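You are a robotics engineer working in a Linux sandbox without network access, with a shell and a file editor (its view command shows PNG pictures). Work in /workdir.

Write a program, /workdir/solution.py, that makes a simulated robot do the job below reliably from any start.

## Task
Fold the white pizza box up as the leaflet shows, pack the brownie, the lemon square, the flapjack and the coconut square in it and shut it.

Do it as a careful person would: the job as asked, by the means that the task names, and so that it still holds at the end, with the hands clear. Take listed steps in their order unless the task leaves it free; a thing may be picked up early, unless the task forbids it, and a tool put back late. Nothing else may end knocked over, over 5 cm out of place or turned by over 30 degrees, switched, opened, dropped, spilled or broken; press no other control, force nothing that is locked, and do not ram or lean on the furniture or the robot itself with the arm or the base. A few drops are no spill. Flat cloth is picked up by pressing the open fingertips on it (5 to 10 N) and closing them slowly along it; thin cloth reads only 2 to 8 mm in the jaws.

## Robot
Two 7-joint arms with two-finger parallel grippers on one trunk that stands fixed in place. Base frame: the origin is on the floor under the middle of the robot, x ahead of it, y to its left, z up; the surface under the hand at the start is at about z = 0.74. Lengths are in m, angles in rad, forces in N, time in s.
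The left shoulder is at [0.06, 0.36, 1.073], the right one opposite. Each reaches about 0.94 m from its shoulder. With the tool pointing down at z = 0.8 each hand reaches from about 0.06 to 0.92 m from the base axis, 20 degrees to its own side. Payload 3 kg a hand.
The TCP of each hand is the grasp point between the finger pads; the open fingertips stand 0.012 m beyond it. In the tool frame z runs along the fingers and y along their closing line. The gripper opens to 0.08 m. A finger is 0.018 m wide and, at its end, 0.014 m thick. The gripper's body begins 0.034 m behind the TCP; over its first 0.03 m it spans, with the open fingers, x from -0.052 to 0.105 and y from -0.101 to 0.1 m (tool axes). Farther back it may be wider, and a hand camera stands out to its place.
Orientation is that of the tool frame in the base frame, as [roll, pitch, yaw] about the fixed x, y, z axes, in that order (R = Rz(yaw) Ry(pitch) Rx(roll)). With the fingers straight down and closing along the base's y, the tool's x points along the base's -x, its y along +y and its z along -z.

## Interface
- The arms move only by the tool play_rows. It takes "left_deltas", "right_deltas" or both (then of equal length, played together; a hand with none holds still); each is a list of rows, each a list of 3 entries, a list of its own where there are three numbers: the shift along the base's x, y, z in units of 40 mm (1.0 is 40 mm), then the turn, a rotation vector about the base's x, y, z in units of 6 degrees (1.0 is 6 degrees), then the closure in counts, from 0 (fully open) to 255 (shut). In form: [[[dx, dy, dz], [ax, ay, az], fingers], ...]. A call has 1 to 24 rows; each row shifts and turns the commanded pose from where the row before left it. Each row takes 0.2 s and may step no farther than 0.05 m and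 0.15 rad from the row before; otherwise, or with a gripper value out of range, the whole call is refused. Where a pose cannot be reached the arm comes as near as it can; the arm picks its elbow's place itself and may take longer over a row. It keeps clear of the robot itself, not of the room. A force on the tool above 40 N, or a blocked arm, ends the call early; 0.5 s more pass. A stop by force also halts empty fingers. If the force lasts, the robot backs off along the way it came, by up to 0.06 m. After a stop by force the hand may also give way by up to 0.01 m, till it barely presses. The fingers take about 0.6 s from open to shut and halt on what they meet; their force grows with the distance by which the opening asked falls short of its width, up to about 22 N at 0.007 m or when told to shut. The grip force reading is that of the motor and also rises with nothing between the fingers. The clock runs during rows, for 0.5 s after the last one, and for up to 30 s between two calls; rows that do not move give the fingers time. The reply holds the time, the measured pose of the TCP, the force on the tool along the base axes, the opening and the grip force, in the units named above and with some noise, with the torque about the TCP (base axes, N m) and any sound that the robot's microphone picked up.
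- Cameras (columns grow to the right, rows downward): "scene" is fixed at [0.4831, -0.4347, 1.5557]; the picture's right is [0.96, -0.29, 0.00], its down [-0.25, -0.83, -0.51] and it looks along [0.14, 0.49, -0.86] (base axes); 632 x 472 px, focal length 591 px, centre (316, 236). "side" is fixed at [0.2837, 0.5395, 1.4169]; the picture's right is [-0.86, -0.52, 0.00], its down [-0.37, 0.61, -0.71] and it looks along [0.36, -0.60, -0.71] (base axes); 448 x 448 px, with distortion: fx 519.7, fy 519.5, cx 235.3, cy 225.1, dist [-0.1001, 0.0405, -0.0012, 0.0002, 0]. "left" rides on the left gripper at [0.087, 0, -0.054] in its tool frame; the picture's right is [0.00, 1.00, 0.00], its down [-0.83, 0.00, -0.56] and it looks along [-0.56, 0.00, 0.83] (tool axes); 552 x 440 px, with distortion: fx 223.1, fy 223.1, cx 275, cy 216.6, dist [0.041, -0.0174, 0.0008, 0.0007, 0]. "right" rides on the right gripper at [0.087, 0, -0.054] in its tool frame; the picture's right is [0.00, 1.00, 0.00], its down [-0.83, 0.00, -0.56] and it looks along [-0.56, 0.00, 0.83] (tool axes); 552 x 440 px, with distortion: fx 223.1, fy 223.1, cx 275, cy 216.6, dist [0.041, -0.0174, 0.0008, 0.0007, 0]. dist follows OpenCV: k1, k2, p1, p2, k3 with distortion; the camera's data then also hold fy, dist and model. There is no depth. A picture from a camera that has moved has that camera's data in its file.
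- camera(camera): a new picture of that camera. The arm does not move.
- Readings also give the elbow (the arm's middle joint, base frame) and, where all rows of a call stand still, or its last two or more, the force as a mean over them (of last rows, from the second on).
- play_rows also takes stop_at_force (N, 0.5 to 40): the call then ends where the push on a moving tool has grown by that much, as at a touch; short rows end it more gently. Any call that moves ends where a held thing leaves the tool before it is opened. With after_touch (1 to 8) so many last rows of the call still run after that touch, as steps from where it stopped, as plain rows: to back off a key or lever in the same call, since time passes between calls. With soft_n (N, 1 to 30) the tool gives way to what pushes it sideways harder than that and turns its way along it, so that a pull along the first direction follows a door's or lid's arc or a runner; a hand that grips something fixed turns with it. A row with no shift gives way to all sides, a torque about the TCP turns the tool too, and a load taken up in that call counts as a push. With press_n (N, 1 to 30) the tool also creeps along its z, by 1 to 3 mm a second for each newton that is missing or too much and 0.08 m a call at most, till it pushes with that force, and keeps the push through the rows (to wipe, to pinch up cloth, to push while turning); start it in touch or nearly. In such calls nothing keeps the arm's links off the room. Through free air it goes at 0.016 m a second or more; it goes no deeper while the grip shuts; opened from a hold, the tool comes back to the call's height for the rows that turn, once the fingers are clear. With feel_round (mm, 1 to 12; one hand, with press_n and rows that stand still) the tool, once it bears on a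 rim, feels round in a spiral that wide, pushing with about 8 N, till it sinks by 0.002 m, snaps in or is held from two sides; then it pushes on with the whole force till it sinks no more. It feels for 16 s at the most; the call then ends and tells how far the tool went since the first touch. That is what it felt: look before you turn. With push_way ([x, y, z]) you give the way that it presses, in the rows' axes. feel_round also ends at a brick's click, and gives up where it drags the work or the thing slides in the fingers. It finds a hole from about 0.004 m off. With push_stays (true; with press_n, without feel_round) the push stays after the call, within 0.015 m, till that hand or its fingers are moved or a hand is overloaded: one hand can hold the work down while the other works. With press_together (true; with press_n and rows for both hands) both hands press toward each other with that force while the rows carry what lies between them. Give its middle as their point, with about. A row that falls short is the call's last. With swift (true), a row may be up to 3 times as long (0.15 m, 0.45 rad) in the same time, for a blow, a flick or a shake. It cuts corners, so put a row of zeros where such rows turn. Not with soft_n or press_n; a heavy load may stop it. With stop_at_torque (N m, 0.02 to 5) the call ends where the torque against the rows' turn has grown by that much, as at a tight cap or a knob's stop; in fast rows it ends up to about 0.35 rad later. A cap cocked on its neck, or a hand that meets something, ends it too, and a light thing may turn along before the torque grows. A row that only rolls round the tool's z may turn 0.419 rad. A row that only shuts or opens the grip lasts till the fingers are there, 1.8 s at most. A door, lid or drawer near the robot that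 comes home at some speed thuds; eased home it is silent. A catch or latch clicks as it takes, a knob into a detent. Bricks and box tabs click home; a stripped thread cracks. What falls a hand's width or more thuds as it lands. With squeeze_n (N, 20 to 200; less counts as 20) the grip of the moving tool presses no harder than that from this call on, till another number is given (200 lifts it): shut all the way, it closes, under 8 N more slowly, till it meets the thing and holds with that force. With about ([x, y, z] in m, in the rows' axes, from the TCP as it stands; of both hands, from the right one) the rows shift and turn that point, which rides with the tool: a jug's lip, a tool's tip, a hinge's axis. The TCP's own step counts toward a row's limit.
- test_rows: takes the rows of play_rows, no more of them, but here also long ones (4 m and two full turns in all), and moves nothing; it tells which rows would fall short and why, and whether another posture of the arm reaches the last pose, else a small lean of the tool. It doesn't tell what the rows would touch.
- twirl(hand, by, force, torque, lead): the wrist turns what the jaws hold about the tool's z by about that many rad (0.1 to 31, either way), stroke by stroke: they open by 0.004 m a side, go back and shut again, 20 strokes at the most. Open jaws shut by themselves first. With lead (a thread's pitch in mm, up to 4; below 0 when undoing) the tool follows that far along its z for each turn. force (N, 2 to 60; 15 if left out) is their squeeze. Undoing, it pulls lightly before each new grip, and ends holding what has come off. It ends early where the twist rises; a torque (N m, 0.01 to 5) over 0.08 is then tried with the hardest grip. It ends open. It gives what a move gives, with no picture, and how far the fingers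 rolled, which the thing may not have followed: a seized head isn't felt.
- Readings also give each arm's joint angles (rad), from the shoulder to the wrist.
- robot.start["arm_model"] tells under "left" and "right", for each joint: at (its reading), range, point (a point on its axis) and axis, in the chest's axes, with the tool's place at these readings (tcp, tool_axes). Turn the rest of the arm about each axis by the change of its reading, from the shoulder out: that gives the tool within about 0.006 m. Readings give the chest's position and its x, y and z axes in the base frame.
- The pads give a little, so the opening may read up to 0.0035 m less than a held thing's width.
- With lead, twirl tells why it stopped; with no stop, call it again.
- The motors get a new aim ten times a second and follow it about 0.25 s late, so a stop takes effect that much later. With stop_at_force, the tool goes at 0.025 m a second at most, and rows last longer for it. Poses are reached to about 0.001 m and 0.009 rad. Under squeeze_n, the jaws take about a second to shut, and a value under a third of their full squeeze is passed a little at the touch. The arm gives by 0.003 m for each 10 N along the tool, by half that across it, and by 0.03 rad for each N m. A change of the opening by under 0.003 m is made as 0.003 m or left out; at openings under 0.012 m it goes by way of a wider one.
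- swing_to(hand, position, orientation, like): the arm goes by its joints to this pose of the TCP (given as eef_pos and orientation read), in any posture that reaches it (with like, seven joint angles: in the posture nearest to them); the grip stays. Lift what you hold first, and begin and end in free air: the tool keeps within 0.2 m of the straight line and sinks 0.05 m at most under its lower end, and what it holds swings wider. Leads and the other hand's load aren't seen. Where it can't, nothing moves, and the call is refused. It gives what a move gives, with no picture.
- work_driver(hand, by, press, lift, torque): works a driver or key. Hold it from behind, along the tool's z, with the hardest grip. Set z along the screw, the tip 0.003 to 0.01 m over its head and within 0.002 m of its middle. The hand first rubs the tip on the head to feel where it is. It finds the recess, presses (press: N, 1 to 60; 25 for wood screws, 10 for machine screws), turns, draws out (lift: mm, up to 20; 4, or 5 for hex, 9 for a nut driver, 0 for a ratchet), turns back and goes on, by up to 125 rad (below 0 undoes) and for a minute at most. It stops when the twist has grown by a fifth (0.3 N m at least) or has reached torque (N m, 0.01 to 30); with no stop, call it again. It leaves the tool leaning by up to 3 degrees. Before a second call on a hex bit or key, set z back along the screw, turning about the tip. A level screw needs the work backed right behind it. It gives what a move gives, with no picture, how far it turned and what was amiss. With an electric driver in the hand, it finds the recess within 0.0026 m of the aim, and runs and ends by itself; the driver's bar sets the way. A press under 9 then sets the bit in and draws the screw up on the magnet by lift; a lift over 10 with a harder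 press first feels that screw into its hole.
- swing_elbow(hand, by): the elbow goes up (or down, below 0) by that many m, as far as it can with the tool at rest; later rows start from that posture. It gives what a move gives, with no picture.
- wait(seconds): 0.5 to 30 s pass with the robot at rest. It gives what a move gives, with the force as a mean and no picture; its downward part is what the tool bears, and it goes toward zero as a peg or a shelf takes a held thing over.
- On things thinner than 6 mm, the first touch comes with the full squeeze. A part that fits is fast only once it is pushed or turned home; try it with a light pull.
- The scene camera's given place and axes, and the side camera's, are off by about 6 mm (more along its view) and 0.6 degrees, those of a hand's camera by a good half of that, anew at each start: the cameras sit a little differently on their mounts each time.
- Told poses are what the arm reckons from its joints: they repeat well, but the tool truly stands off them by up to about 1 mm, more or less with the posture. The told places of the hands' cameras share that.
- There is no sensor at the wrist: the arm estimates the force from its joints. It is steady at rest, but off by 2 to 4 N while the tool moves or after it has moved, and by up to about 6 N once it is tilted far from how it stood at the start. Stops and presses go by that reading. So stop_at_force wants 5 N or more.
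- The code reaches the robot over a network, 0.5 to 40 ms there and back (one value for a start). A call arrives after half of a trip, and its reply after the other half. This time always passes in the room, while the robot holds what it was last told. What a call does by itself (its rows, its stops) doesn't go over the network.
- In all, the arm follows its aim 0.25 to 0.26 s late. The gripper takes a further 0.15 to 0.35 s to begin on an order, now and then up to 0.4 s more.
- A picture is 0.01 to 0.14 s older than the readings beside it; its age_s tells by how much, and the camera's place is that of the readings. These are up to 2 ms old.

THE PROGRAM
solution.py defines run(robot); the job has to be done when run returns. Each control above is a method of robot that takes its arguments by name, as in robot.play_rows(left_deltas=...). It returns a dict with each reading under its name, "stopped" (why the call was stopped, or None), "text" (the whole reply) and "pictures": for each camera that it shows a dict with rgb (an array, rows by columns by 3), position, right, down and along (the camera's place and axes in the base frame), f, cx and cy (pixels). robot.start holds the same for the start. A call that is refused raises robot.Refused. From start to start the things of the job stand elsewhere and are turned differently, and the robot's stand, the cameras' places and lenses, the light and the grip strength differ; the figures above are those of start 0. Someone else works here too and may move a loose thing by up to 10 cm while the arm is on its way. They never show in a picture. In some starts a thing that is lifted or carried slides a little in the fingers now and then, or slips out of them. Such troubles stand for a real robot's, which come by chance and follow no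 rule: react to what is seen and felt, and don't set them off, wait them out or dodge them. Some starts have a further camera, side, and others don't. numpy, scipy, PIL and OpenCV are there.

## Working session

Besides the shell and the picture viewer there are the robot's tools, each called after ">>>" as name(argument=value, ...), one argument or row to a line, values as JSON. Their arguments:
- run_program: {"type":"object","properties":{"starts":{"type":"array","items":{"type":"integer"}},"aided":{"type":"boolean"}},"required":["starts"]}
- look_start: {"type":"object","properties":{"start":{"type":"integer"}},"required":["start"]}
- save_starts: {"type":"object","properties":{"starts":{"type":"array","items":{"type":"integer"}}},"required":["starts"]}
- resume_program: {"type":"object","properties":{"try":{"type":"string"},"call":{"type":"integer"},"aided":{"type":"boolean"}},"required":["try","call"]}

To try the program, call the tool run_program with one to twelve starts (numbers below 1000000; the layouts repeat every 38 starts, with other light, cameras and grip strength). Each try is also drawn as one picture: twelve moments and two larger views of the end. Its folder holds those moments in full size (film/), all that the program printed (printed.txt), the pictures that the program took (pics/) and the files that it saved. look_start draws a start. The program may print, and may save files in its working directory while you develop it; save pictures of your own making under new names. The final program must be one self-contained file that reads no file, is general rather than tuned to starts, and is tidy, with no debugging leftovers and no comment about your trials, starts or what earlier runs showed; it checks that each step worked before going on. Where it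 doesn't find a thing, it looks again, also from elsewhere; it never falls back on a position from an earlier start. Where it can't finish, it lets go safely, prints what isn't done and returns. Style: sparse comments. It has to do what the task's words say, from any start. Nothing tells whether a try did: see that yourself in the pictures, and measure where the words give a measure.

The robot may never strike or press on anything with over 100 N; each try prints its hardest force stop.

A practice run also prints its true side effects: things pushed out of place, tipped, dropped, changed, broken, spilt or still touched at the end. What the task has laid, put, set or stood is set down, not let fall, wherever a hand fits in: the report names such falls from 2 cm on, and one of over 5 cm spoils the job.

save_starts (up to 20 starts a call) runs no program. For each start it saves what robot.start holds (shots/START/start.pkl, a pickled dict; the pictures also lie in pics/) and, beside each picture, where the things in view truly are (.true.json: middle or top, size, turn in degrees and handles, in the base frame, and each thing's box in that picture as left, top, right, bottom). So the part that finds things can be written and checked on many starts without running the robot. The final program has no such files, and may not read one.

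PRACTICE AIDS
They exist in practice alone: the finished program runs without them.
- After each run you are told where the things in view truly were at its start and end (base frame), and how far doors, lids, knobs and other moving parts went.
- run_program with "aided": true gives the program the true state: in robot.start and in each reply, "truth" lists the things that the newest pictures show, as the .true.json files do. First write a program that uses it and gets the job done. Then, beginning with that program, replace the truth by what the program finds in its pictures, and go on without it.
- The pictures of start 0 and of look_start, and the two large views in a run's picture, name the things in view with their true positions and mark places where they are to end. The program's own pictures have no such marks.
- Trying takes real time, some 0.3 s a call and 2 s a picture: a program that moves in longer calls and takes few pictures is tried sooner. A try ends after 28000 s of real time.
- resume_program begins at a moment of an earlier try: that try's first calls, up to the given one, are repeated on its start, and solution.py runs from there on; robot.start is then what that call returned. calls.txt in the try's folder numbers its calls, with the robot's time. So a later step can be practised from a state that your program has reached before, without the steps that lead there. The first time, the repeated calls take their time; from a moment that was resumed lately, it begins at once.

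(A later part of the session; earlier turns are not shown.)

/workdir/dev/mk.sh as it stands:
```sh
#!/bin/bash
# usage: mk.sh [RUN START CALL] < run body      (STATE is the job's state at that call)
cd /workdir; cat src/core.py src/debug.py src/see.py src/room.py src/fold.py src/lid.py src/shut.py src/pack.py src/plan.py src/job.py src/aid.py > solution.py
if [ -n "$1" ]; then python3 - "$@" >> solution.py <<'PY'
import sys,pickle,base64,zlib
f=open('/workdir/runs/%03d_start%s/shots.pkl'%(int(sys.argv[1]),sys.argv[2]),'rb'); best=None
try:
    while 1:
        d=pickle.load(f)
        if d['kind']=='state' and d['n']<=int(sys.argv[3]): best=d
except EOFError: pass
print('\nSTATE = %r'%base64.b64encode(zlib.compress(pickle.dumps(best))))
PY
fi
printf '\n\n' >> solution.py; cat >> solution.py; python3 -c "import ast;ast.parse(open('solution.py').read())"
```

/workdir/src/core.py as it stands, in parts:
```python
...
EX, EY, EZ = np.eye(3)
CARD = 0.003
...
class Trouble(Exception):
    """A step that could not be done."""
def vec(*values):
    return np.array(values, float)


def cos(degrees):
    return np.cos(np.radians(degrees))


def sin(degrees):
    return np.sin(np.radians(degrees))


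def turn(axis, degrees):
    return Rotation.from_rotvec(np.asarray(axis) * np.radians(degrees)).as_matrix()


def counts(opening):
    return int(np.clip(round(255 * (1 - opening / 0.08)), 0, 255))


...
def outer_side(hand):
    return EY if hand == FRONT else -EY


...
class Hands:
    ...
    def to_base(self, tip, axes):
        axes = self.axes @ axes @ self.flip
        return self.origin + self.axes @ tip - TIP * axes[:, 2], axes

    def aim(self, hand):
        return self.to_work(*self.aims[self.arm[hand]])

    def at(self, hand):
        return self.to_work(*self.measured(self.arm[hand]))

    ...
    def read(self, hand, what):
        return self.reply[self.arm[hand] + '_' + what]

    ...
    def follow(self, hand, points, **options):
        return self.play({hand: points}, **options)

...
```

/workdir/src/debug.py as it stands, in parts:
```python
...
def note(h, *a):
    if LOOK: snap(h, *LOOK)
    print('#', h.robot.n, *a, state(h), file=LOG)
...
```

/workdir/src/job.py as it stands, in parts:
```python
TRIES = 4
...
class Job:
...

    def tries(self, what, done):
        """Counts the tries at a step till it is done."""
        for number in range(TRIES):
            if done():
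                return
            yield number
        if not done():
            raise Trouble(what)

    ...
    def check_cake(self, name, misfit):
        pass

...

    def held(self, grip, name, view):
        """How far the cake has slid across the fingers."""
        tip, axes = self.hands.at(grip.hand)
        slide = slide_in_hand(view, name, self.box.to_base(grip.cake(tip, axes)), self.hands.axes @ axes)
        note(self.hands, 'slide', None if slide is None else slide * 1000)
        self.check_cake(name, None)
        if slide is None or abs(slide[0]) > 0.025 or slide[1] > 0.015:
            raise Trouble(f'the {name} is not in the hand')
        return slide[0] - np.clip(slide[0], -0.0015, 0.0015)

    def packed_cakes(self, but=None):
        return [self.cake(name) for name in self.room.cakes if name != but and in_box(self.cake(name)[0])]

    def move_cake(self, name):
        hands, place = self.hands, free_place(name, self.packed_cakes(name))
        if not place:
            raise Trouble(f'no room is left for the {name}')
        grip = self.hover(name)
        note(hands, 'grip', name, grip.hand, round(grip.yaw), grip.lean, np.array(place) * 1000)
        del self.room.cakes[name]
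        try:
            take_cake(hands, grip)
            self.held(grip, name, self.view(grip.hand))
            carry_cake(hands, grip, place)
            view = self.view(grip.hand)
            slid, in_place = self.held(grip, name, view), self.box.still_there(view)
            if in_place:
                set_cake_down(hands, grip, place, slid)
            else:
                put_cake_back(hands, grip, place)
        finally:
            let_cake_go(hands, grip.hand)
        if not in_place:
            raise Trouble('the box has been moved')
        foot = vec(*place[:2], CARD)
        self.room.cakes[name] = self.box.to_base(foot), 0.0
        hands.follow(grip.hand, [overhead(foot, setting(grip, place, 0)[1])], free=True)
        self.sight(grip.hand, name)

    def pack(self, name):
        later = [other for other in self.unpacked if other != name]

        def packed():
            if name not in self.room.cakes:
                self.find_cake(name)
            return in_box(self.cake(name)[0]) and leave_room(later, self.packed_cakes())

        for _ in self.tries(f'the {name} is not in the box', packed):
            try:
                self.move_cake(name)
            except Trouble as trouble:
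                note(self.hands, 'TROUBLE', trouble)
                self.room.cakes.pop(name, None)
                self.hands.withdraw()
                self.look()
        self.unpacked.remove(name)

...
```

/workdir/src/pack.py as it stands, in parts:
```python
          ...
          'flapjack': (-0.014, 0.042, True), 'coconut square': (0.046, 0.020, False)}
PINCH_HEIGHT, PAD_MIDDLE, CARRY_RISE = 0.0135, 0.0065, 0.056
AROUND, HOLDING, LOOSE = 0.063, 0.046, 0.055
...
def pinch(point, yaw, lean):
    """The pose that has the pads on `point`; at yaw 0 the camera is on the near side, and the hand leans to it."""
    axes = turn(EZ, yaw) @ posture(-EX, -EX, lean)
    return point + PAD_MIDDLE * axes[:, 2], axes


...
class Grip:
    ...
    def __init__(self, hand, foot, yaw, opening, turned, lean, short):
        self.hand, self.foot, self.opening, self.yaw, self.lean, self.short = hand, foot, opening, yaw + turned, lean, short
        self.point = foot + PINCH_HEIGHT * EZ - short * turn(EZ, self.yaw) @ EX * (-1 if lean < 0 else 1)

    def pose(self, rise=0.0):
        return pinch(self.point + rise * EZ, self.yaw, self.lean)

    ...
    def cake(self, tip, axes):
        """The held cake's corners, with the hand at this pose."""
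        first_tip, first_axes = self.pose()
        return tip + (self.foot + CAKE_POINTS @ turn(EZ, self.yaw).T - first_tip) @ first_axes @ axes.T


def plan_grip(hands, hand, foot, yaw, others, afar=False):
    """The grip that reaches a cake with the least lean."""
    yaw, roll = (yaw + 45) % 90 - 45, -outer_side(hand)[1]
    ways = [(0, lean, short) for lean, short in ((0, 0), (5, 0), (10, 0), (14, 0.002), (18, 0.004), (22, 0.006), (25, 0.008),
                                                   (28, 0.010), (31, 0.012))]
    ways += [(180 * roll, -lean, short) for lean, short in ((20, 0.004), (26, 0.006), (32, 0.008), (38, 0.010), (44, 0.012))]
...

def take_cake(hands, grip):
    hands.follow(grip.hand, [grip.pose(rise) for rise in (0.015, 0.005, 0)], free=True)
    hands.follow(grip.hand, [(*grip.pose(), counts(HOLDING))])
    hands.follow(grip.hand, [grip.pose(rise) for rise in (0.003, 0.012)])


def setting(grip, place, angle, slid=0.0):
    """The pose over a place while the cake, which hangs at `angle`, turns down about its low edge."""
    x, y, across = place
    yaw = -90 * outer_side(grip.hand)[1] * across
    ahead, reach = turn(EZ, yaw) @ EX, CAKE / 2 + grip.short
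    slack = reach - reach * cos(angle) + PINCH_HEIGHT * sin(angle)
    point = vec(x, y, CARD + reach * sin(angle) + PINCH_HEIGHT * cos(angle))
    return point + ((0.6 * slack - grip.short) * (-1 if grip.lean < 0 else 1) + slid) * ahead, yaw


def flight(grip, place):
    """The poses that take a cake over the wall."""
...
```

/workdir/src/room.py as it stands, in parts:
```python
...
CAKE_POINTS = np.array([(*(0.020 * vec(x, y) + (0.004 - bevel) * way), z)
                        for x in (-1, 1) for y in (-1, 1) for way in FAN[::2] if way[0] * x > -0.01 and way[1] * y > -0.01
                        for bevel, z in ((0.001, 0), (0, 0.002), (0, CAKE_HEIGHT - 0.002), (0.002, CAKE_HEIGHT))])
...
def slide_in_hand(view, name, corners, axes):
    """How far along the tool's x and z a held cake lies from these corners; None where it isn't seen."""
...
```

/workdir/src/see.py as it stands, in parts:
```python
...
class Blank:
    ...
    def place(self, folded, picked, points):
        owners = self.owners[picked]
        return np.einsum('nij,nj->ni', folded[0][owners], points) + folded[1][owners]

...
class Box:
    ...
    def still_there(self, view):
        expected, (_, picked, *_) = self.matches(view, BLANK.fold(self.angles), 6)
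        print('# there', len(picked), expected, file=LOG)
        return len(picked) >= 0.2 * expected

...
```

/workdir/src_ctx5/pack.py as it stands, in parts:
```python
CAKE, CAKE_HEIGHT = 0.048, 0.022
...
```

```bash
cd /workdir; cat src/fold.py src/lid.py src/plan.py; cat /tmp/p1.py; cat dev/c.sh
```

```text
class Panel:
    """A panel by a point of its crease, its direction when flat and its length."""

    def __init__(self, x, y, out, length):
        self.crease, self.out, self.length = vec(x, y, CARD / 2), out, length

    def way(self, angle):
        return cos(angle) * self.out + sin(angle) * EZ

    def point(self, angle, radius, off=0.0):
        """The point at `radius` from the crease and `off` outside the panel's middle plane."""
        return self.crease + radius * self.way(angle) + off * self.way(angle - 90)

    def pad_at(self, corner, lean, aside=0.0):
        """The pose that has the end of the outer finger's pad at `corner`."""
        tilt = turn(-EY, aside)
        return corner - LIFT_OPENING / 2 * tilt @ self.way(-lean), tilt @ posture(-EX, self.out, lean), counts(LIFT_OPENING)


def above_card(hand, x, y):
    return vec(x, y, CARD + 0.008), posture(outer_side(hand)), OPEN


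def hold_down(hands, hand, force=20):
    hands.shift(hand, -0.008 * EZ, step=0.002)
    hands.press(hand, force)


def take_card(hands, poses):
    hands.play({hand: [(tip, axes, SHUT)] for hand, (tip, axes, *_) in poses.items()})
    if not all(0.0012 < hands.read(hand, 'opening') < 0.008 for hand in poses):
        raise Trouble('the jaws did not get the card')


LIFT_OPENING, LIFT_LEAN = 0.05, 4.0


def edge_pose(panel, angle, push, sink, aside=0.0):
    """The pose that has the pad's end `push` within the free edge of a panel at `angle`, and `sink` under it."""
    corner = panel.point(angle, panel.length - push, np.interp(angle, [60, 150], [0, 0.0015])) - sink * EZ
    return panel.pad_at(corner, np.interp(angle, [15, 60, 120], [LIFT_LEAN, 15, 22]), np.interp(angle, [30, 90], [0, aside]))


def before_edge(panel, first=0):
    return edge_pose(panel, first, -0.005, -0.006)


def lift_edge(hands, hand, panel, first, top, aside=0.0):
    """Folds a panel from the angle `first` to `top` with a finger pad pressed on its free edge."""
    push, sink = 0.004, 0.0022
    hands.follow(hand, [edge_pose(panel, first, *offsets) for offsets in
                        ((-0.005, -0.002), (-0.005, sink), (-0.005, sink), (-0.001, sink), (push, sink))])
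    # The finger's give tells how hard its pad bears on the edge.
    push += np.clip(2.2 * (0.002 - hands.read(hand, 'opening') + LIFT_OPENING), -0.002, 0.004)
    path = [edge_pose(panel, first, push, sink)] * 2
    for angle in (4, 9, *np.linspace(15, top, max(int(top / 9), 2))):
        if angle > first:
            overlap = np.interp(angle - first / 2, [30, 80, 110, 150 - first / 4], [push, 0.003, 0.003, 0])
            path.append(edge_pose(panel, angle, overlap, np.interp(angle, [40, 80], [sink, 0]), aside))
    hands.follow(hand, path)


def ear_panel(side, end):
    return Panel(side * (0.104 if end > 0 else 0.114), end * 0.083, end * EY, 0.0595 if end > 0 else 0.055)


def ear_poses(side, end, compact=False, first=0):
    """Where the hand that lifts an ear and the one that holds the blank begin."""
    hand, holder = (FRONT, BACK) if end > 0 else (BACK, FRONT)
    spot = (-side * 0.05, 0.06) if compact else (side * 0.045, -0.205 if end > 0 else 0.128)
    return {hand: before_edge(ear_panel(side, end), first), holder: above_card(holder, *spot)}


def fold_ear(hands, side, end, compact, rest):
    """Folds an ear, which rests at the angle `rest`, so far over that it stays upright."""
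    first = np.clip(rest - 14, 0, 45)
    hand, holder = poses = ear_poses(side, end, compact, first)
    hands.travel(poses)
    hold_down(hands, holder, 28 if compact else 22)
    lift_edge(hands, hand, ear_panel(side, end), first, 160 if end > 0 else 163, 12 if side < 0 else 0)
    hands.wait(1.5)
    note(hands, 'pressed')
    hands.shift(hand, -0.07 * hands.aim(hand)[1][:, 2], step=0.02)


def side_pose(hand, side, angle, gap=0.0):
    """The pose that has a fingertip on the cut-off corner of an ear whose side stands at `angle`."""
    wall = Panel(side * 0.0817, 0.083 * outer_side(hand)[1], side * EX, 0.0463)
    shoulder, reach, grip, ahead = (0.040, -FINGER, SHUT, 0.006) if hand == FRONT else (0.035, 0.04, OPEN, 0.001)
    corner = wall.point(angle, wall.length - 0.003, -shoulder - 0.006) + gap * wall.way(angle + 27)
    if angle > 63:
        corner[2] = wall.point(angle, wall.length, -shoulder)[2]
    if not gap:
        corner -= np.interp(angle, [0, 40, 63, 90], [0.001, 0.003, 0.005, 0.006]) * EZ
        corner -= np.interp(angle, [50, 90], [0, ahead]) * wall.out
    return corner - reach * wall.out, posture(outer_side(hand)), grip


def push_side(hands, hand, side, force, first=0):
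    """Stands a side up, and keeps pressing on its ear."""
    hands.travel({hand: side_pose(hand, side, first, 0.007)}, height=0.09)
    hands.follow(hand, [side_pose(hand, side, angle) for angle in (*range(first, 72, 8), 72, 77, 81, 85, 88, 90)])
    if hands.force(hand)[2] < 3:
        raise Trouble('a side did not come up')
    hands.press(hand, force)


def raise_sides(hands):
    hands.travel({BACK: above_card(BACK, 0.0, -0.15), FRONT: (vec(0.14, 0.083, 0.09), posture(EY), SHUT)})
    hold_down(hands, BACK, 28)
    push_side(hands, FRONT, 1, 14)
    hands.wait(1.5)
    push_side(hands, FRONT, -1, 16)
    push_side(hands, BACK, 1, 28, 40)
    note(hands, 'sides')


def roll_pose(wall, fold, lean, opening, gap=0.0):
    """The pose that has the back of the inner finger on the outside of the inner wall."""
    front = Panel(0.0, 0.0867, EY, 0.048)
    hinge = front.point(wall, 0.048) + 0.0066 * front.way(wall + fold / 2)
    slope = wall + fold
    edge = hinge + 0.0452 * front.way(slope) + CARD / 2 * front.way(slope - 90)
    corner = edge - 0.011 * front.way(max(slope, 90 - lean)) + gap * EY
    return corner + (FINGER + opening / 2) * front.way(-lean), posture(-EX, EY, lean), counts(opening)


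INNER_WALL = Panel(0.0, 0.1395, EY, 0.047)
ROLL_START = roll_pose(0, 22, 5, 0, 0.008)


def roll_front(hands, started):
    """Raises the front wall and rolls the inner wall over the ears, while the back hand holds the sides up."""
    if not started:
        hands.travel({FRONT: before_edge(INNER_WALL)}, height=0.09)
        lift_edge(hands, FRONT, INNER_WALL, 0, 70)
        hands.shift(FRONT, 0.04 * EY + 0.015 * EZ)
        note(hands, 'inner lifted')
    hands.travel({FRONT: ROLL_START}, height=0.1 if started else 0.06)
    hands.follow(FRONT, [roll_pose(*step, 0) for step in ((0, 24, 5), (3, 32, 8), (10, 42, 12), (20, 52, 16), (30, 58, 20))]
                 + [roll_pose(30, 58, 20, opening) for opening in (0.012, 0.012, 0.024, 0.024, 0.035, 0.035)])
    note(hands, 'half rolled')
    hands.follow(FRONT, [roll_pose(wall, fold, 22, 0.05)
                         for wall, fold in ((40, 62), (50, 65), (60, 68), (70, 70), (80, 73), (90, 76))])
    for inward in (0.0, 0.003, 0.005):
        # The inner wall only clears the ears once the outer finger has the front wall upright.
        hands.follow(FRONT, [(vec(0, y - inward, z), posture(-EX, EY, 22), counts(opening)) for y, z, opening in
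                             ((0.086, 0.046, 0.05), (0.086, 0.042, 0.05), (0.083, 0.042, 0.035), (0.079, 0.042, 0.035),
                              (0.074, 0.043, 0.035), (0.069, 0.043, 0.035))])
        if not hands.follow(FRONT, [(vec(0, 0.069 - inward, z), posture(-EX, EY, lean)) for z, lean in
                                    ((0.039, 18), (0.033, 14), (0.027, 12))], stop_at_force=20):
            break
        note(hands, 'blocked')
        hands.follow(FRONT, [roll_pose(90, 76, 22, 0.05)] * 3)
    else:
        raise Trouble('the inner wall does not go down')
    hands.follow(FRONT, [(vec(0, 0.071 - inward / 2, 0.019),)] + [on_wall(0.019, 10, 0.028)] * 2 + [on_wall(0.011, 8, 0.028)] * 2)
    note(hands, 'rolled')


def on_wall(height, lean, width, grip=None):
    """The pose that has the fingers astride the rolled wall, where that is `width` thick."""
    return vec(0, 0.0882 - width / 2, height), posture(-EX, EY, lean), counts(width) if grip is None else grip


def latch(hands):
    """Pinches the inner wall upright and pushes it down with the palm, till both tabs have clicked into their slots."""
    def move(*path):
        if hands.clicks < 2:
            hands.follow(FRONT, path)

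    def bear_down():
        for _ in range(4):
            missing = 34 - hands.force(FRONT)[2]
            if missing > 3:
                move(*[(hands.aim(FRONT)[0] + missing * (hands.drift(FRONT) - 0.00042 * EZ),)] * 3)

    loose = counts(0.0122)
    move(*[on_wall(0.009, 5, 0.020)] * 2)
    move(*[on_wall(0.009, 2, 0.012, SHUT)] * 2)
    for opening in (0.0091, 0.0088, 0.0094, 0.0084) * 3:
        with contextlib.suppress(Trouble):
            for _ in range(5):
                if hands.read(FRONT, 'opening') > 0.011:
                    move(*[on_wall(0.0085, 0, 0.010, SHUT)] * 4)
            move(*[on_wall(0.006, 0, 0.010, loose)] * 3)
            bear_down()
            move(*[on_wall(0.003, 0, 0.010, loose)] * 2, *[on_wall(0.003, 0, 0.010, counts(opening))] * 4)
            bear_down()
    hands.follow(FRONT, [on_wall(0.009, 0, 0.010, counts(0.06))] * 4, free=True)
    hands.shift(FRONT, 0.07 * EZ, free=True)
    note(hands, 'clicks', hands.clicks)


def make_tray(hands, started):
    hands.clicks = 0
    raise_sides(hands)
    roll_front(hands, started)
    hands.follow(BACK, [(vec(*hands.at(BACK)[0][:2], 0.06),)], step=0.01, free=True)
    latch(hands)


def latch_again(hands):
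    hands.travel({FRONT: on_wall(0.019, 0, 0.010, counts(0.045))})
    latch(hands)


RIMS = {'near wing': Panel(-0.077, -0.24, -EX, 0.04), 'far wing': Panel(0.077, -0.24, EX, 0.04),
        'flap': Panel(0.0, -0.2976, -EY, 0.04)}
SWING = 38
LID_HOLDER = vec(0, -0.168, 0.014), posture(EY, EY, 15), counts(0.056)


def swung(name, angle):
    """The pose of the hand that holds a side wall, with the box swung up about the crease of a wing or the flap."""
    panel, wing = RIMS[name], name != 'flap'
    grip = vec(0.0822 if name == 'near wing' else -0.0822, -0.035, 0.028)
    pivot = panel.crease + (0.006 * panel.out - CARD / 2 * EZ if wing else 0)
    axis = np.cross(EZ, panel.out)
    return pivot + turn(axis, angle) @ (grip - pivot), turn(axis, angle if wing else angle / 3) @ posture(EY)


def bend_poses(name):
    """Where the hand that holds a wing or the flap down and the one that takes a side wall begin."""
    panel, wing = RIMS[name], name != 'flap'
    foot = 0.0145 if wing else 0.0093
    stand = panel.crease + (0.023 - foot) * panel.out + (0.0095 + foot * sin(15)) * EZ
    return {BACK: (stand, posture(-EY, panel.out, 15), SHUT if wing else counts(0.05)), FRONT: (*swung(name, 0), counts(0.03))}


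def bend_rim(hands, name):
    """Starts the fold of a wing or the flap: it is held flat while the box is swung up about its crease."""
    hands.travel(bend_poses(name), height=0.09)
    hold_down(hands, BACK, 26)
    take_card(hands, {FRONT: swung(name, 0)})
    try:
        hands.follow(FRONT, [swung(name, angle) for angle in np.linspace(0, SWING, 11)])
        hands.wait(1.0)
        note(hands, 'bent')
        hands.follow(FRONT, [swung(name, angle) for angle in np.linspace(SWING, 18, 4)])
    finally:
        hands.shift(BACK, 0.04 * EZ, step=0.01)
        hands.follow(FRONT, [swung(name, angle) for angle in (13, 8, 4, 1, 0)] + [(*swung(name, 0), counts(0.04))])


def rim_pose(name, angle, gap=0.0):
    """The pose that has a finger behind the free edge of a wing or the flap at `angle`."""
    panel, wing = RIMS[name], name != 'flap'
    aside = turn(EX, wing * np.interp(angle, [30, 100], [8, 15]))
    lean = np.interp(angle, [20, 50, 100, 160], [8, 15, 15, 5])
    corner = panel.point(angle, panel.length, CARD / 2) - 0.008 * panel.way(max(angle, 90 - lean)) - 0.026 * wing * EY
    corner += (gap - np.interp(angle, [90, 130], [0.003, 0])) * panel.out - np.interp(angle, [100, 160], [0, 0.004]) * EZ
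    corner[2] = max(corner[2], 0.002 + 0.018 * sin(lean))
    return (corner + (-0.037 if wing else 0.009) * aside @ panel.way(-lean), aside @ posture(-EY, panel.out, lean),
            counts(0.074 if wing else 0.05))


def fold_rim(hands, name, top):
    """Folds a started wing or flap over, while the other hand holds the lid flat."""
    hands.travel({BACK: rim_pose(name, 17, 0.014), FRONT: LID_HOLDER}, height=0.09)
    hold_down(hands, FRONT, 26)
    hands.follow(BACK, [rim_pose(name, 17, 0.005), rim_pose(name, 17), rim_pose(name, 21, -0.001)]
                 + [rim_pose(name, angle) for angle in np.linspace(27, top, int(top / 10))])
    hands.wait(1.5)
    note(hands, 'pressed')
    hands.follow(BACK, [rim_pose(name, angle, 0.003) for angle in np.linspace(top, top * 0.45, 4)[1:]]
                 + [(rim_pose(name, top * 0.4, 0.003)[0] + 0.05 * EZ,)])
    hands.follow(FRONT, [LID_HOLDER], step=0.01)


BODY = np.array([(x, y, -0.046) for x in (-0.03, 0.03) for y in (-0.1, -0.05, 0.05, 0.1)]
                + [(x, y, z) for x, z in ((-0.052, -0.058), (0.07, -0.054), (0.105, -0.054), (0.117, -0.073))
                   for y in (-0.04, 0, 0.04)])


def hand_points(tip, axes, grip=OPEN):
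    half = 0.04 * (1 - grip / 255)
    fingers = [(x, side * (half + out), z) for x in (-0.009, 0.009) for side in (-1, 1)
               for out, z in ((0, 0), (FINGER, 0), (0.026, -0.025))]
    return tip + np.vstack([fingers, BODY]) @ axes.T


def shoulder_distance(point):
    return min(np.linalg.norm((point - shoulder)[:2]) for shoulder in SHOULDERS.values())


def spare_reach(arm, tips, way):
    """How much farther the arm could stretch with its fingers pointing along `way`."""
    wrists = tips - 0.222 * way - SHOULDERS[arm]
    along = wrists @ way
    return 0.715 - np.hypot(along, np.linalg.norm(wrists - along[..., None] * way, axis=-1) - 0.088)


class Stage:
    """What a part of the job needs: room for the hands' outermost poses, and table under the spots that bear on it."""

    def __init__(self, poses, spots, before_cakes=None):
        self.poses, self.spots, self.before_cakes = poses, np.array([(x, y, 0) for x, y in spots]), before_cakes
        points = np.vstack([hand_points(*pose) for _, pose in poses])
        self.low, self.high = points[points[:, 2] < 0.038], points[points[:, 2] < 0.14]

    def margins(self, room, box, spots, yaw):
        """The least margin that is left with the box at each of these spots."""
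        axes = frame((0, 0, yaw), box.mirrored)[0]

        def least(field, points):
            cells = np.round((spots[:, None] + (points @ axes.T)[:, :2] - GRID[0, 0]) / STEP).astype(int)
            return field[tuple(np.moveaxis(np.clip(cells, 0, np.array(field.shape) - 1), 2, 0))].min(1)

        origins = np.column_stack([spots, np.full(len(spots), TABLE)])
        reaches = [spare_reach(arm_of(hand, box.mirrored), origins + axes @ tip, axes @ posture[:, 2]) - 0.007
                   for hand, (tip, posture, *_) in self.poses]
        if self.before_cakes:
            reaches += [np.maximum((foot - origins) @ axes[:, 0] - self.before_cakes, 0.805 - shoulder_distance(foot))
                        for foot, _ in room.cakes.values()]
        return np.min([least(room.to_any, np.vstack([self.low, box.outline()])) - 0.004, least(room.to_tall, self.high) - 0.004,
                       least(room.to_edge, self.spots), *reaches], 0)


def best_place(room, box, stage, following):
    """Where the box should lie for a stage, and the margin there."""
    spots = GRID[85:170:1, 140:305:2].reshape(-1, 2)
    best = -np.inf, None, None
    for yaw in range(-8, 9, 4):
        margins = np.minimum(stage.margins(room, box, spots, yaw), 0.02)
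        likely = margins > margins.max() - 0.008
        scores = margins[likely] - 0.00025 * abs(yaw) - 0.01 * np.linalg.norm(spots[likely] - box.place[:2], axis=1)
        scores -= 0.03 * np.maximum(np.abs(spots[likely, 1]) - 0.04, 0)
        if following:
            scores += 0.1 * np.clip(following.margins(room, box, spots[likely], yaw), -0.03, 0.014)
        index = scores.argmax()
        best = max(best, (scores[index], margins[likely][index], vec(*spots[likely][index], yaw)), key=lambda entry: entry[0])
    return best[2], best[1]


def way_to(room, box, goal, handle):
    """The places by which the box is slid to its goal, bent round what stands in the way."""
    def way(bend, hurry):
        parts = np.linspace(0, 1, 4 + int(max(np.linalg.norm(goal[:2] - box.place[:2]) / 0.012, abs(goal[2] - box.place[2]) / 2.5)))
        return [box.place + (goal - box.place) * vec(part, part, part ** hurry) + 4 * part * (1 - part) * vec(*bend, 0)
                for part in parts[1:]]

    def score(option):
        margins = [handle.margins(room, box, place[None, :2], place[2])[0] for place in way(*option)]
        return np.mean(np.minimum(np.array(margins) - 0.008, 0) ** 3) * 1e5 - 0.01 * np.hypot(*option[0]) - 1e-4 * (option[1] != 1)

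    return way(*max((((x, y), hurry) for x in (0, -0.015, -0.03, -0.05) for y in (0, -0.02, 0.02) for hurry in (1, 0.5, 2)), key=score))


def slide(hands, box, way, handle):
    """Takes the box by an ear or a wall and slides it through these places."""
    hand, (tip, axes, grip) = handle.poses[0]
    hands.travel({hand: (tip, axes, grip)}, height=0.1)
    take_card(hands, {hand: (tip, axes)})
    turns = [hands.axes.T @ frame(place, box.mirrored)[0] for place in way]
    path = [(box.to_work(box.to_base(tip, place)), spin @ axes) for place, spin in zip(way, turns)]
    hands.follow(hand, path + [(*path[-1], grip)])
    box.place = way[-1]


FLOOR_SPOTS = [(x, y) for x in (-0.085, 0.085) for y in (-0.09, 0.09)]
EAR_HANDLE = Stage([(BACK, (vec(-0.104, -0.083, 0.03), posture(-EX), counts(0.04)))], [(0.0, -0.07)])
WALL_HANDLE = Stage([(FRONT, (vec(-0.0822, -0.02, 0.03), posture(EY), counts(0.03)))], [(0.0, -0.07)])
TRAY = Stage([item for side in (-1, 1) for end in (-1, 1) for item in ear_poses(side, end).items()]
             + [(FRONT, side_pose(FRONT, side, 0, 0.007)) for side in (-1, 1)] + [(BACK, side_pose(BACK, 1, 40, 0.007))]
             + [(FRONT, before_edge(INNER_WALL)), (FRONT, ROLL_START)],
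             FLOOR_SPOTS + [(-0.095, -0.205), (-0.095, 0.128), (0, 0.2)])
NEAR_RIM = Stage([item for name in ('near wing', 'flap') for item in (*bend_poses(name).items(), (FRONT, swung(name, SWING)))],
                 [(-0.105, -0.25), (-0.08, -0.09), (-0.08, 0.09), (-0.04, -0.325)])
FAR_RIM = Stage([*bend_poses('far wing').items(), (FRONT, swung('far wing', SWING)), (FRONT, LID_HOLDER),
                 *[(BACK, rim_pose(name, 17, 0.014)) for name in RIMS]], [(-0.05, -0.18), (-0.05, 0.09), (-0.05, -0.3)])
PACKING = Stage([(BACK, under_lid(7, 0.245)), (BACK, astride(22)), (FRONT, before(0.0836, 0.053, 40)), (FRONT, before(0.15, 0.09, 8)),
                 (FRONT, (vec(0.11, 0.052, 0.028), posture(EY, EY, 15), counts(0.04)))],
                [(-0.06, -0.3), (-0.06, 0.09), (0.085, 0.09), (0.085, -0.09)], 0.24)
@guarded
def run(j):
    j.find_blank()
    j.room.find_cakes(j.survey(), j.unpacked)
    for name in PLACES: j.pack(name)
#!/bin/bash
/workdir/dev/n.sh "$1" "${2:-^# .*(CAKE|slide|grip|EXC|TROUBLE|pair)}" 200 | sed -E 's/ +/ /g; s/box\[.*//; s/\[ /[/g; s/ \]/]/g; s/([0-9]\.[0-9])[0-9]{2,}/\1/g'
```

```bash
cd /workdir; ls runs | tail -3; cut -c1-230 runs/077_start40/log.txt | tail -62; tail -20 runs/077_start40/printed.txt
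```

```text
075_start40
076_start40
077_start40
86 78s views_from/look F[  6.   78.1 170. ] e[-0.2 -0.   0. ] F[0.9 0.1 1.7] o79.5 B[ -20.7 -189.4  169.4] e[-0.3  0.3 -0.3] F[0.2 0.3 0.4] o80.0    box[1 1 1] -168 t0 
87 79s views_from/look F[-20.   89.3 170.9] e[-0.  -0.3  0.5] F[ 0.3 -0.3  0.1] o79.5 B[ -19.8 -189.5  170.1] e[0.1 0.2 0.1] F[ 0.6  0.8 -0.2] o80.0    box[1 1 1] -168 t0 
# 91 LOOK [] 81s share 0.97 err [-0.6 -0.8 -0.6] {} [21, 23]
92 84s views_from/survey F[-31.7 285.  397.7] e[-0.2 -0.3 -0.2] F[ 0.8 -0.6  0.2] o79.5 B[-145.5 -278.8  398.7] e[-0.1  0.1  0.3] F[ 0.2  2.2 -0.9] o80.0    box[1 1 1] -168 t0 
97 90s take_turn/hover B[-276.7 -325.6  261.3] e[-0.2  0.1  0.2] F[0.7 0.6 0. ] o80.0 (f z397.5 F[-1  0  2])    box[1 1 1] -168 t0 
104 96s hover/move_cake F[ 13.1 -14.3 124.3] e[-0.4 -0.1 -0.1] F[ 0.6 -0.6  1.6] o62.5 (b z261.7 F[1 1 0])    box[1 1 1] -168 t0 
105 97s hover/move_cake F[143.3 -15.1 125.3] e[-0. -0. -0.] F[0.5 0.6 1.2] o62.5 (b z261.7 F[1 1 0])    box[1 1 1] -168 t0 
# 106 CAKE lemon at [206.7 -10.4  19. ] tilt 0 err [ 0.8 -2.8 -2. ] 0 misfit 0.8
113 98s hover/move_cake F[201.9 -10.7  43.8] e[-0.  0. -0.] F[ 0.2 -0.5  1.2] o62.5 (b z261.7 F[ 0  0 -1])    box[1 1 1] -168 t0 
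# 114 pair 0.4015664891796685 10.635396591842316 box[1 1 1] -168 t0 
# 114 CAKE lemon at [206.7 -10.4  19. ] tilt 0 err [ 0.2 -2.8  1.6] 0 misfit 1.2
121 100s hover/move_cake F[200.3 -11.7  47.4] e[-0.1  0.  -0.3] F[0.5 0.2 0. ] o62.5 (b z261.7 F[ 1  0 -1])    box[1 1 1] -168 t0 
# 121 grip lemon square front hand -194 -38 [-46. -18.   0.] box[1 1 1] -168 t0 
122 101s take_cake/move_cake F[199.7 -12.4  17.9] e[-0.4 -0.3 -0. ] F[ 0.6 -0.8  0.9] o62.5 (b z261.7 F[ 1  0 -1])    box[1 1 1] -168 t0 
123 102s take_cake/move_cake F[201.1 -11.7  18.2] e[ 0.6 -0.   0.2] F[ 1.2 -1.1  2.1] o45.7 (b z261.7 F[ 1  0 -1])    box[1 1 1] -168 t0 
124 103s take_cake/move_cake F[200.  -11.2  29.4] e[-0.5  0.5 -0.6] F[ 0.6 -1.2  0.8] o45.7 (b z261.7 F[ 1  0 -1])    box[1 1 1] -168 t0 
# 125 slide [0. 0.] box[1 1 1] -168 t0 
# 125 CAKE lemon at [205.3 -12.1  30. ] tilt 0 hand [200.  -11.2  29.4]
126 106s carry_cake/move_cake F[136.6  -9.5  70.7] e[0. 0. 0.] F[1.5 0.1 0.3] o45.7 (b z261.7 F[ 0  1 -2])    box[1 1 1] -168 t0 
127 109s put_cake_back/carry_cake F[200.7 -11.5  19.5] e[0.2 0.2 1.5] F[ 1.8 -0.9  2.8] o46.0 (b z261.7 F[ 1  0 -1])    box[1 1 1] -168 t0 
128 110s let_cake_go/move_cake F[200.6 -11.6  18.2] e[0.2 0.1 0.2] F[ 1.4 -1.4  1.2] o55.0 (b z261.7 F[ 1  0 -1])    box[1 1 1] -168 t0 
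129 111s let_cake_go/move_cake F[200.3 -11.5  74.8] e[-0.1  0.1 -0.1] F[1.3 0.3 0.6] o55.0 (b z261.6 F[0 0 0])    box[1 1 1] -168 t0 
# 129 TROUBLE left hand out of reach, approached as far as the arm can: row 11 (row 11: the arm is stretched; short by 0.006 m and 0.087 rad) box[1 1 1] -168 t0 
130 112s withdraw/pack F[200.4 -11.3 100.3] e[0.1 0.1 0.1] F[ 1.6 -0.4  0.4] o55.0 (b z261.7 F[0 0 0])    box[1 1 1] -168 t0 
131 118s views_from/look F[  6.2  77.3 170.2] e[-0.1 -0.2  0.1] F[ 0.1 -0.6  0.4] o80.0 B[ -19.8 -189.6  169.9] e[ 0.1  0.2 -0. ] F[ 0.5  1.3 -0.3] o80.0    box[1 1 1] -168 t0 
132 119s views_from/look F[-19.6  89.9 170.5] e[ 0.2 -0.   0.3] F[ 0.7 -0.6  1.1] o80.0 B[ -19.9 -189.5  170.9] e[0.1 0.2 0.5] F[0.4 0.9 0. ] o80.0    box[1 1 1] -168 t0 
# 135 LOOK [] 120s share 0.97 err [-0.4 -0.6 -0.6] {} [29, 23]
136 122s views_from/survey F[-31.2 284.8 397.5] e[ 0.1 -0.4 -0.3] F[ 0.1 -0.2  1. ] o80.0 B[-145.4 -278.5  398.4] e[0.1 0.3 0.2] F[ 0.3  1.  -0.4] o80.0    box[1 1 1] -168 t0 
141 128s take_turn/hover B[-277.4 -324.7  260.1] e[ 0. -0.  0.] F[ 0.7  1.4 -1.8] o80.0 (f z397.6 F[0 1 1])    box[1 1 1] -168 t0 
142 129s take_turn/hover B[-276.6 -327.2  261.6] e[ 0. -0.  0.] F[ 0.4  0.2 -1.9] o80.0 (f z397.8 F[0 0 1])    box[1 1 1] -168 t0 
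149 134s hover/move_cake F[ 13.1 -16.2 124.1] e[-0.2 -0.1 -0.1] F[ 0.7 -0.9  1.7] o63.0 (b z261.7 F[0 1 0])    box[1 1 1] -168 t0 
150 135s hover/move_cake F[143.7 -15.5 124.7] e[0.1 0.2 0.2] F[ 1.  -0.7  2. ] o63.0 (b z261.8 F[ 1  1 -1])    box[1 1 1] -168 t0 
# 151 CAKE lemon at [206.  -12.5  19. ] tilt 0 err [ 1.1 -3.  -2. ] 0 misfit 0.8
158 137s hover/move_cake F[200.3 -14.4  43.9] e[-0.2 -0.  -0.2] F[ 0.5 -0.3  0.7] o63.0 (b z261.6 F[-1  1 -1])    box[1 1 1] -168 t0 
# 159 pair 0.7266830961261767 9.76073173916192 box[1 1 1] -168 t0 
# 159 CAKE lemon at [206.  -12.5  19. ] tilt 0 err [ 0.1 -2.4  0.8] -1 misfit 0.7
166 138s hover/move_cake F[200.1 -13.5  46.9] e[ 0.1 -0.  -0.1] F[ 1.1 -0.6  0.4] o63.0 (b z261.6 F[ 0  1 -1])    box[1 1 1] -168 t0 
# 166 grip lemon square front hand -194 -38 [-46. -18.   0.] box[1 1 1] -168 t0 
167 139s take_cake/move_cake F[200.  -13.   17.1] e[ 0.   0.2 -0. ] F[1.1 0.1 1. ] o63.0 (b z261.7 F[-1  1  0])    box[1 1 1] -168 t0 
168 141s take_cake/move_cake F[200.1 -13.   16.1] e[ 0.2  0.4 -1. ] F[ 0.8 -0.1  1.2] o46.2 (b z261.7 F[0 0 0])    box[1 1 1] -168 t0 
169 142s take_cake/move_cake F[200.3 -13.4  28.5] e[ 0.4 -0.  -0.6] F[ 2.  -0.3  0.6] o38.5 (b z261.7 F[ 0  0 -1])    box[1 1 1] -168 t0 
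# 170 slide [-11.   9.] box[1 1 1] -168 t0 
# 170 CAKE lemon at [206.6 -14.7  26. ] tilt 1 hand [200.3 -13.4  28.5]
171 145s carry_cake/move_cake F[137.2 -11.8  71.3] e[0. 0. 0.] F[ 1.  -0.2 -0.2] o46.5 (b z261.7 F[ 0  1 -2])    box[1 1 1] -168 t0 
172 148s put_cake_back/carry_cake F[201.  -14.8  26.7] e[ 1.1 -1.4  9.6] F[-1.1 -0.5 14.4] o46.5 (b z261.9 F[ 0  1 -1])    box[1 1 1] -168 t0 
173 151s let_cake_go/move_cake F[201.4 -15.1  29.1] e[ 1.5 -1.7 12. ] F[ 0.8 -0.5  2.8] o54.5 (b z261.7 F[ 0  1 -1])    box[1 1 1] -168 t0 
174 152s let_cake_go/move_cake F[200.  -12.2  75.4] e[-0.  0. -0.] F[ 1.4 -0.3  0.5] o54.5 (b z261.6 F[ 0  1 -1])    box[1 1 1] -168 t0 
# 174 TROUBLE left hand out of reach, approached as far as the arm can: row 11 (row 11: the arm is stretched; short by 0.006 m and 0.087 rad) box[1 1 1] -168 t0 
175 153s withdraw/pack F[199.6 -12.8 100.2] e[-0.2 -0.3  0.1] F[1.  0.2 0.6] o54.5 (b z261.7 F[ 0  1 -1])    box[1 1 1] -168 t0 
176 158s views_from/look F[  5.5  77.5 169.4] e[-0.4 -0.1 -0.3] F[ 0.5 -1.3  0.5] o80.0 B[ -19.6 -189.5  169.6] e[ 0.2  0.2 -0.2] F[ 1.6  0.9 -0.7] o80.0    box[1 1 1] -168 t0 
177 160s views_from/look F[-19.3  89.5 169.9] e[ 0.4 -0.3 -0. ] F[0.4 0.  1.5] o80.0 B[ -19.4 -189.7  169.4] e[ 0.3  0.2 -0.3] F[ 1.4  1.  -1.2] o80.0    box[1 1 1] -168 t0 
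# 180 LOOK [] 161s share 0.96 err [-0.7 -0.2 -0.5] {} [18, 21]
181 163s views_from/survey F[-31.6 285.3 398.7] e[-0.2  0.1  0.3] F[1.4 0.1 1. ] o80.0 B[-145.4 -278.6  398.4] e[0.1 0.4 0.2] F[ 0.   1.5 -0.6] o80.0    box[1 0 1] -168 t0 
186 170s take_turn/hover B[-276.4 -326.8  261.1] e[ 0.1 -0.2  0.1] F[ 0.9 -0.1 -1.4] o80.0 (f z398.8 F[ 1 -1  1])    box[1 0 1] -168 t0 
# 207 TROUBLE a cake is out of reach box[1 0 1] -168 t0 
208 173s views_from/look F[-20.2  91.2 169.1] e[0. 0. 0.] F[-0.3 -0.3  0.6] o80.0 B[ -20.6 -189.7  169.5] e[-0.3  0.1 -0.2] F[-0.3  1.  -1.5] o80.0    box[1 0 1] -168 t0 
209 174s views_from/look F[-20.3  89.3 170.8] e[-0.1 -0.3  0.4] F[-0.3 -0.   1.5] o80.0 (b z169.6 F[ 0  1 -1])    box[1 0 1] -168 t0 
# 212 LOOK [] 175s share 0.97 err [-0.6 -0.9 -0.5] {} [31, 21]
213 177s views_from/survey F[-31.3 284.2 398.8] e[ 0. -0. -0.] F[ 0.3 -0.8  1.6] o80.0 B[-146.  -278.8  399.3] e[ 0. -0. -0.] F[-0.4  1.3 -1. ] o80.0    box[1 1 1] -168 t0 
214 178s views_from/survey F[-31.1 286.6 397.6] e[-0.   0.4 -0.2] F[ 0.7 -0.6  1.5] o80.0 B[-144.9 -279.2  397.4] e[ 0.3 -0.2 -0.3] F[-0.7  1.1 -0.3] o80.0    box[1 1 1] -168 t0 
# EXC [('1792', 'run'), ('1671', 'pack'), ('1501', 'tries')] <run_path>.Trouble: the lemon square is not in the box
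# 217 end box[1 1 1] -168 t0 
<run_path>.Trouble: the lemon square is not in the box
```

```bash
cd /workdir; python3 - <<'EOF'
import re
p='src/pack.py'; s=open(p).read()
s=s.replace("PINCH_HEIGHT, PAD_MIDDLE, CARRY_RISE = 0.0135, 0.0065, 0.056","PINCH_HEIGHT, PAD_MIDDLE, CARRY_RISE = 0.0135, 0.0065, 0.066")
s=s.replace('''        self.hand, self.foot, self.opening, self.yaw, self.lean, self.short = hand, foot, opening, yaw + turned, lean, short
        self.point = foot + PINCH_HEIGHT * EZ - short * turn(EZ, self.yaw) @ EX * (-1 if lean < 0 else 1)
''','''        self.hand, self.foot, self.opening, self.yaw, self.lean = hand, foot, opening, yaw + turned, lean
        self.sign, self.short, self.height = -1 if lean < 0 else 1, short, PINCH_HEIGHT
        self.point = foot + PINCH_HEIGHT * EZ - self.sign * short * turn(EZ, self.yaw) @ EX
''')
s=s.replace('''        return tip + (self.foot + CAKE_POINTS @ turn(EZ, self.yaw).T - first_tip) @ first_axes @ axes.T
''','''        return tip + (self.foot + CAKE_POINTS @ turn(EZ, self.yaw).T - first_tip) @ first_axes @ axes.T

    def allow_for(self, slide):
        """Notes that the cake has slid so far along the tool's x and z."""
        shift = self.pose()[1][:, ::2] @ (slide - np.clip(slide, -0.0015, 0.0015))
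        self.short += self.sign * shift @ turn(EZ, self.yaw) @ EX
        self.height -= min(shift[2], 0)
''')
i=s.index("def setting(")
s=s[:i]+'''def setting(grip, place, angle):
    """The pose over a place while the cake, which hangs at `angle`, turns down about its low edge."""
    x, y, across = place
    yaw = -90 * outer_side(grip.hand)[1] * across
    reach = CAKE / 2 + grip.short
    slack = reach - reach * cos(angle) + grip.height * sin(angle)
    point = vec(x, y, CARD + reach * sin(angle) + grip.height * cos(angle))
    return point + grip.sign * (0.6 * slack - grip.short) * turn(EZ, yaw) @ EX, yaw


def flight(grip, place):
    """The poses that take a cake over the wall; a hand that reaches far turns only once it has come back a little."""
    end, yaw = setting(grip, place, abs(grip.lean))
    start = vec(*grip.point[:2], CARD + grip.height)
    parts = np.linspace(0, 1, 11)
    return [pinch(start + (end - start) * part + CARRY_RISE * EZ, grip.yaw + (yaw - grip.yaw) * turned, grip.lean * (1 - turned))
            for part, turned in zip(parts, np.interp(parts, [0.4 if grip.lean < 0 else 0, 1], [0, 1]))]


def carry_cake(hands, grip, place):
    try:
        hands.follow(grip.hand, flight(grip, place), step=0.03, carrying=True)
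    except Trouble as trouble:
        if 'left the tool' not in str(trouble):
            put_cake_back(hands, grip, place)
        raise


def ease_down(hands, hand, poses):
    """Lowers a cake slowly through these poses, or till it bears on something."""
    hands.follow(hand, [(poses[0][0] + rise * EZ, poses[0][1]) for rise in (0.04, 0.025, 0.018)], step=0.02, carrying=True)
    hands.follow(hand, poses, step=0.0015, carrying=True, stop_at_force=5)


def put_cake_back(hands, grip, place):
    path, here = flight(grip, place), hands.at(grip.hand)[0]
    hands.follow(grip.hand, path[np.argmin([np.linalg.norm(tip - here) for tip, _ in path])::-1], step=0.03, carrying=True)
    ease_down(hands, grip.hand, [grip.pose(grip.height - PINCH_HEIGHT + 0.002)])


def set_cake_down(hands, grip, place):
    poses = [pinch(*setting(grip, place, angle), 0) for angle in np.linspace(abs(grip.lean), 0, 2 + int(abs(grip.lean) / 8))]
    hands.follow(grip.hand, [(poses[0][0] + CARRY_RISE * EZ, poses[0][1])], carrying=True)
    ease_down(hands, grip.hand, poses)


def let_cake_go(hands, hand):
    hands.shift(hand, np.zeros(3), counts(LOOSE))
    hands.follow(hand, [(vec(*hands.aim(hand)[0][:2], max(hands.aim(hand)[0][2], 0.075)),)], step=0.02, free=True)
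'''
open(p,'w').write(s)
p='src/job.py'; s=open(p).read()
i=s.index("    def held(self"); k=s.index("    def packed_cakes")
s=s[:i]+'''    def slide_of(self, grip, name, view):
        """How far the cake has slid in the fingers; None if it isn't seen between them."""
        tip, axes = self.hands.at(grip.hand)
        slide = slide_in_hand(view, name, self.box.to_base(grip.cake(tip, axes)), self.hands.axes @ axes)
        note(self.hands, 'slide', None if slide is None else slide * 1000)
        self.check_cake(name, None)
        return slide

'''+s[k:]
i=s.index("        try:\n            take_cake"); k=s.index("        foot = vec(*place[:2], CARD)\n        self.room.cakes[name] = self.box")
s=s[:i]+'''        try:
            take_cake(hands, grip)
            slide = self.slide_of(grip, name, self.view(grip.hand))
            if slide is None or np.linalg.norm(slide) > 0.008:
                raise Trouble(f'the {name} is not firmly in the hand')
            carry_cake(hands, grip, place)
            view = self.view(grip.hand)
            slide = self.slide_of(grip, name, view)
            if slide is not None:
                grip.allow_for(slide)
            if not self.box.still_there(view):
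                put_cake_back(hands, grip, place)
                raise Trouble('the box has been moved')
            set_cake_down(hands, grip, place)
        finally:
            let_cake_go(hands, grip.hand)
'''+s[k:]
s=s.replace('''    def tries(self, what, done):
        """Counts the tries at a step till it is done."""
        for number in range(TRIES):''','''    def tries(self, what, done, count=TRIES):
        """Counts the tries at a step till it is done."""
        for number in range(count):''')
s=s.replace("for _ in self.tries(f'the {name} is not in the box', packed):","for _ in self.tries(f'the {name} is not in the box', packed, 2 * TRIES):")
open(p,'w').write(s)
EOF
dev/mk.sh < /tmp/p1.py
```

```text
(no output)
```

>>> run_program(
  starts=[40],
  aided=true,
)

```text
start 40: the program ran to its end; ended at 154 s after 177 calls; force stops 0; side effects: none; picture: runs/078_start40/film.png
truly, at the start (base frame, m): white pizza box middle [0.686, 0.015, 0.741], turned -168.0 degrees; brownie middle [0.896, 0.128, 0.759], turned -95.0 degrees; white pizza box inside top [0.687, 0.013, 0.743], turned -168.0 degrees; lemon square middle [0.89, 0.046, 0.759], turned -92.0 degrees; flapjack middle [0.885, -0.036, 0.759], turned -97.0 degrees; coconut square middle [0.879, -0.118, 0.759], turned -93.0 degrees; blue lolly stick middle [0.663, 0.327, 0.797], turned -90.0 degrees; white pizza box right lid wing middle [0.637, -0.219, 0.741], turned to 0.0 degrees (shut 90.0, open 0.0); purple lolly stick middle [0.738, 0.327, 0.797], turned -90.0 degrees; white pizza box right back ear middle [0.605, -0.114, 0.741], turned to 0.0 degrees (shut 90.0, open 0.0); orange lolly stick middle [0.663, 0.403, 0.797], turned -90.0 degrees; white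 pizza box inner wall middle [0.653, 0.177, 0.741], turned to 0.0 degrees (shut 90.0, open 0.0); green lolly stick middle [0.813, 0.327, 0.797], turned -90.0 degrees; white pizza box wall top middle [0.659, 0.15, 0.741], turned to -0.0 degrees (shut 90.0, open 0.0); white pizza box lid middle [0.73, -0.197, 0.741], turned to 0.0 degrees (shut 90.0, open 0.0); white pizza box front wall middle [0.664, 0.123, 0.741], turned to -0.0 degrees (shut 90.0, open 0.0)
truly, at the end (base frame, m): white pizza box middle [0.687, 0.015, 0.741], turned -168.0 degrees; brownie middle [0.706, -0.031, 0.754], turned 11.0 degrees; white pizza box inside top [0.687, 0.013, 0.743], turned -168.0 degrees; lemon square middle [0.648, -0.012, 0.754], turned 101.0 degrees; flapjack middle [0.663, 0.061, 0.754], turned -169.0 degrees; coconut square middle [0.731, 0.044, 0.754], turned -78.0 degrees; blue lolly stick middle [0.663, 0.327, 0.797], turned -90.0 degrees; orange lolly stick middle [0.663, 0.403, 0.797], turned -90.0 degrees; purple lolly stick middle [0.738, 0.327, 0.797], turned -90.0 degrees; yellow lolly stick middle [0.738, 0.403, 0.797], turned -90.0 degrees; green lolly stick middle [0.813, 0.327, 0.797], turned -90.0 degrees; stick holder middle [0.738, 0.365, 0.769], turned -90.0 degrees; white pizza box right lid wing middle [0.637, -0.219, 0.742], turned to 0.0 degrees (shut 90.0, open 0.0); red lolly stick middle [0.813, 0.403, 0.797], turned -90.0 degrees; white pizza box inner wall middle [0.653, 0.177, 0.742], turned to -0.0 degrees (shut 90.0, open 0.0); white pizza box wall top middle [0.659, 0.15, 0.742], turned to -0.0 degrees (shut 90.0, open 0.0)
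truly, parts that move: white pizza box right lid wing turns from 90 (shut) to 0 (open) degrees: 0 at the start, 0 to 0 on the way, 0 at the end; white pizza box right back ear turns from 90 (shut) to 0 (open) degrees: 0 at the start, 0 to 0 on the way, 0 at the end; white pizza box inner wall turns from 90 (shut) to 0 (open) degrees: 0 at the start, 0 to 0 on the way, -0 at the end; white pizza box wall top turns from 90 (shut) to 0 (open) degrees: -0 at the start, -0 to -0 on the way, -0 at the end; white pizza box lid turns from 90 (shut) to 0 (open) degrees: 0 at the start, 0 to 0 on the way, -0 at the end; white pizza box front wall turns from 90 (shut) to 0 (open) degrees: -0 at the start, -0 to -0 on the way, 0 at the end; white pizza box lid flap turns from 90 (shut) to 0 (open) degrees: 0 at the start, 0 to 0 on the way, 0 at the end; white pizza box left lid wing turns from 90 (shut) to 0 (open) degrees: 0 at the start, 0 to 0 on the way, 0 at the end
```

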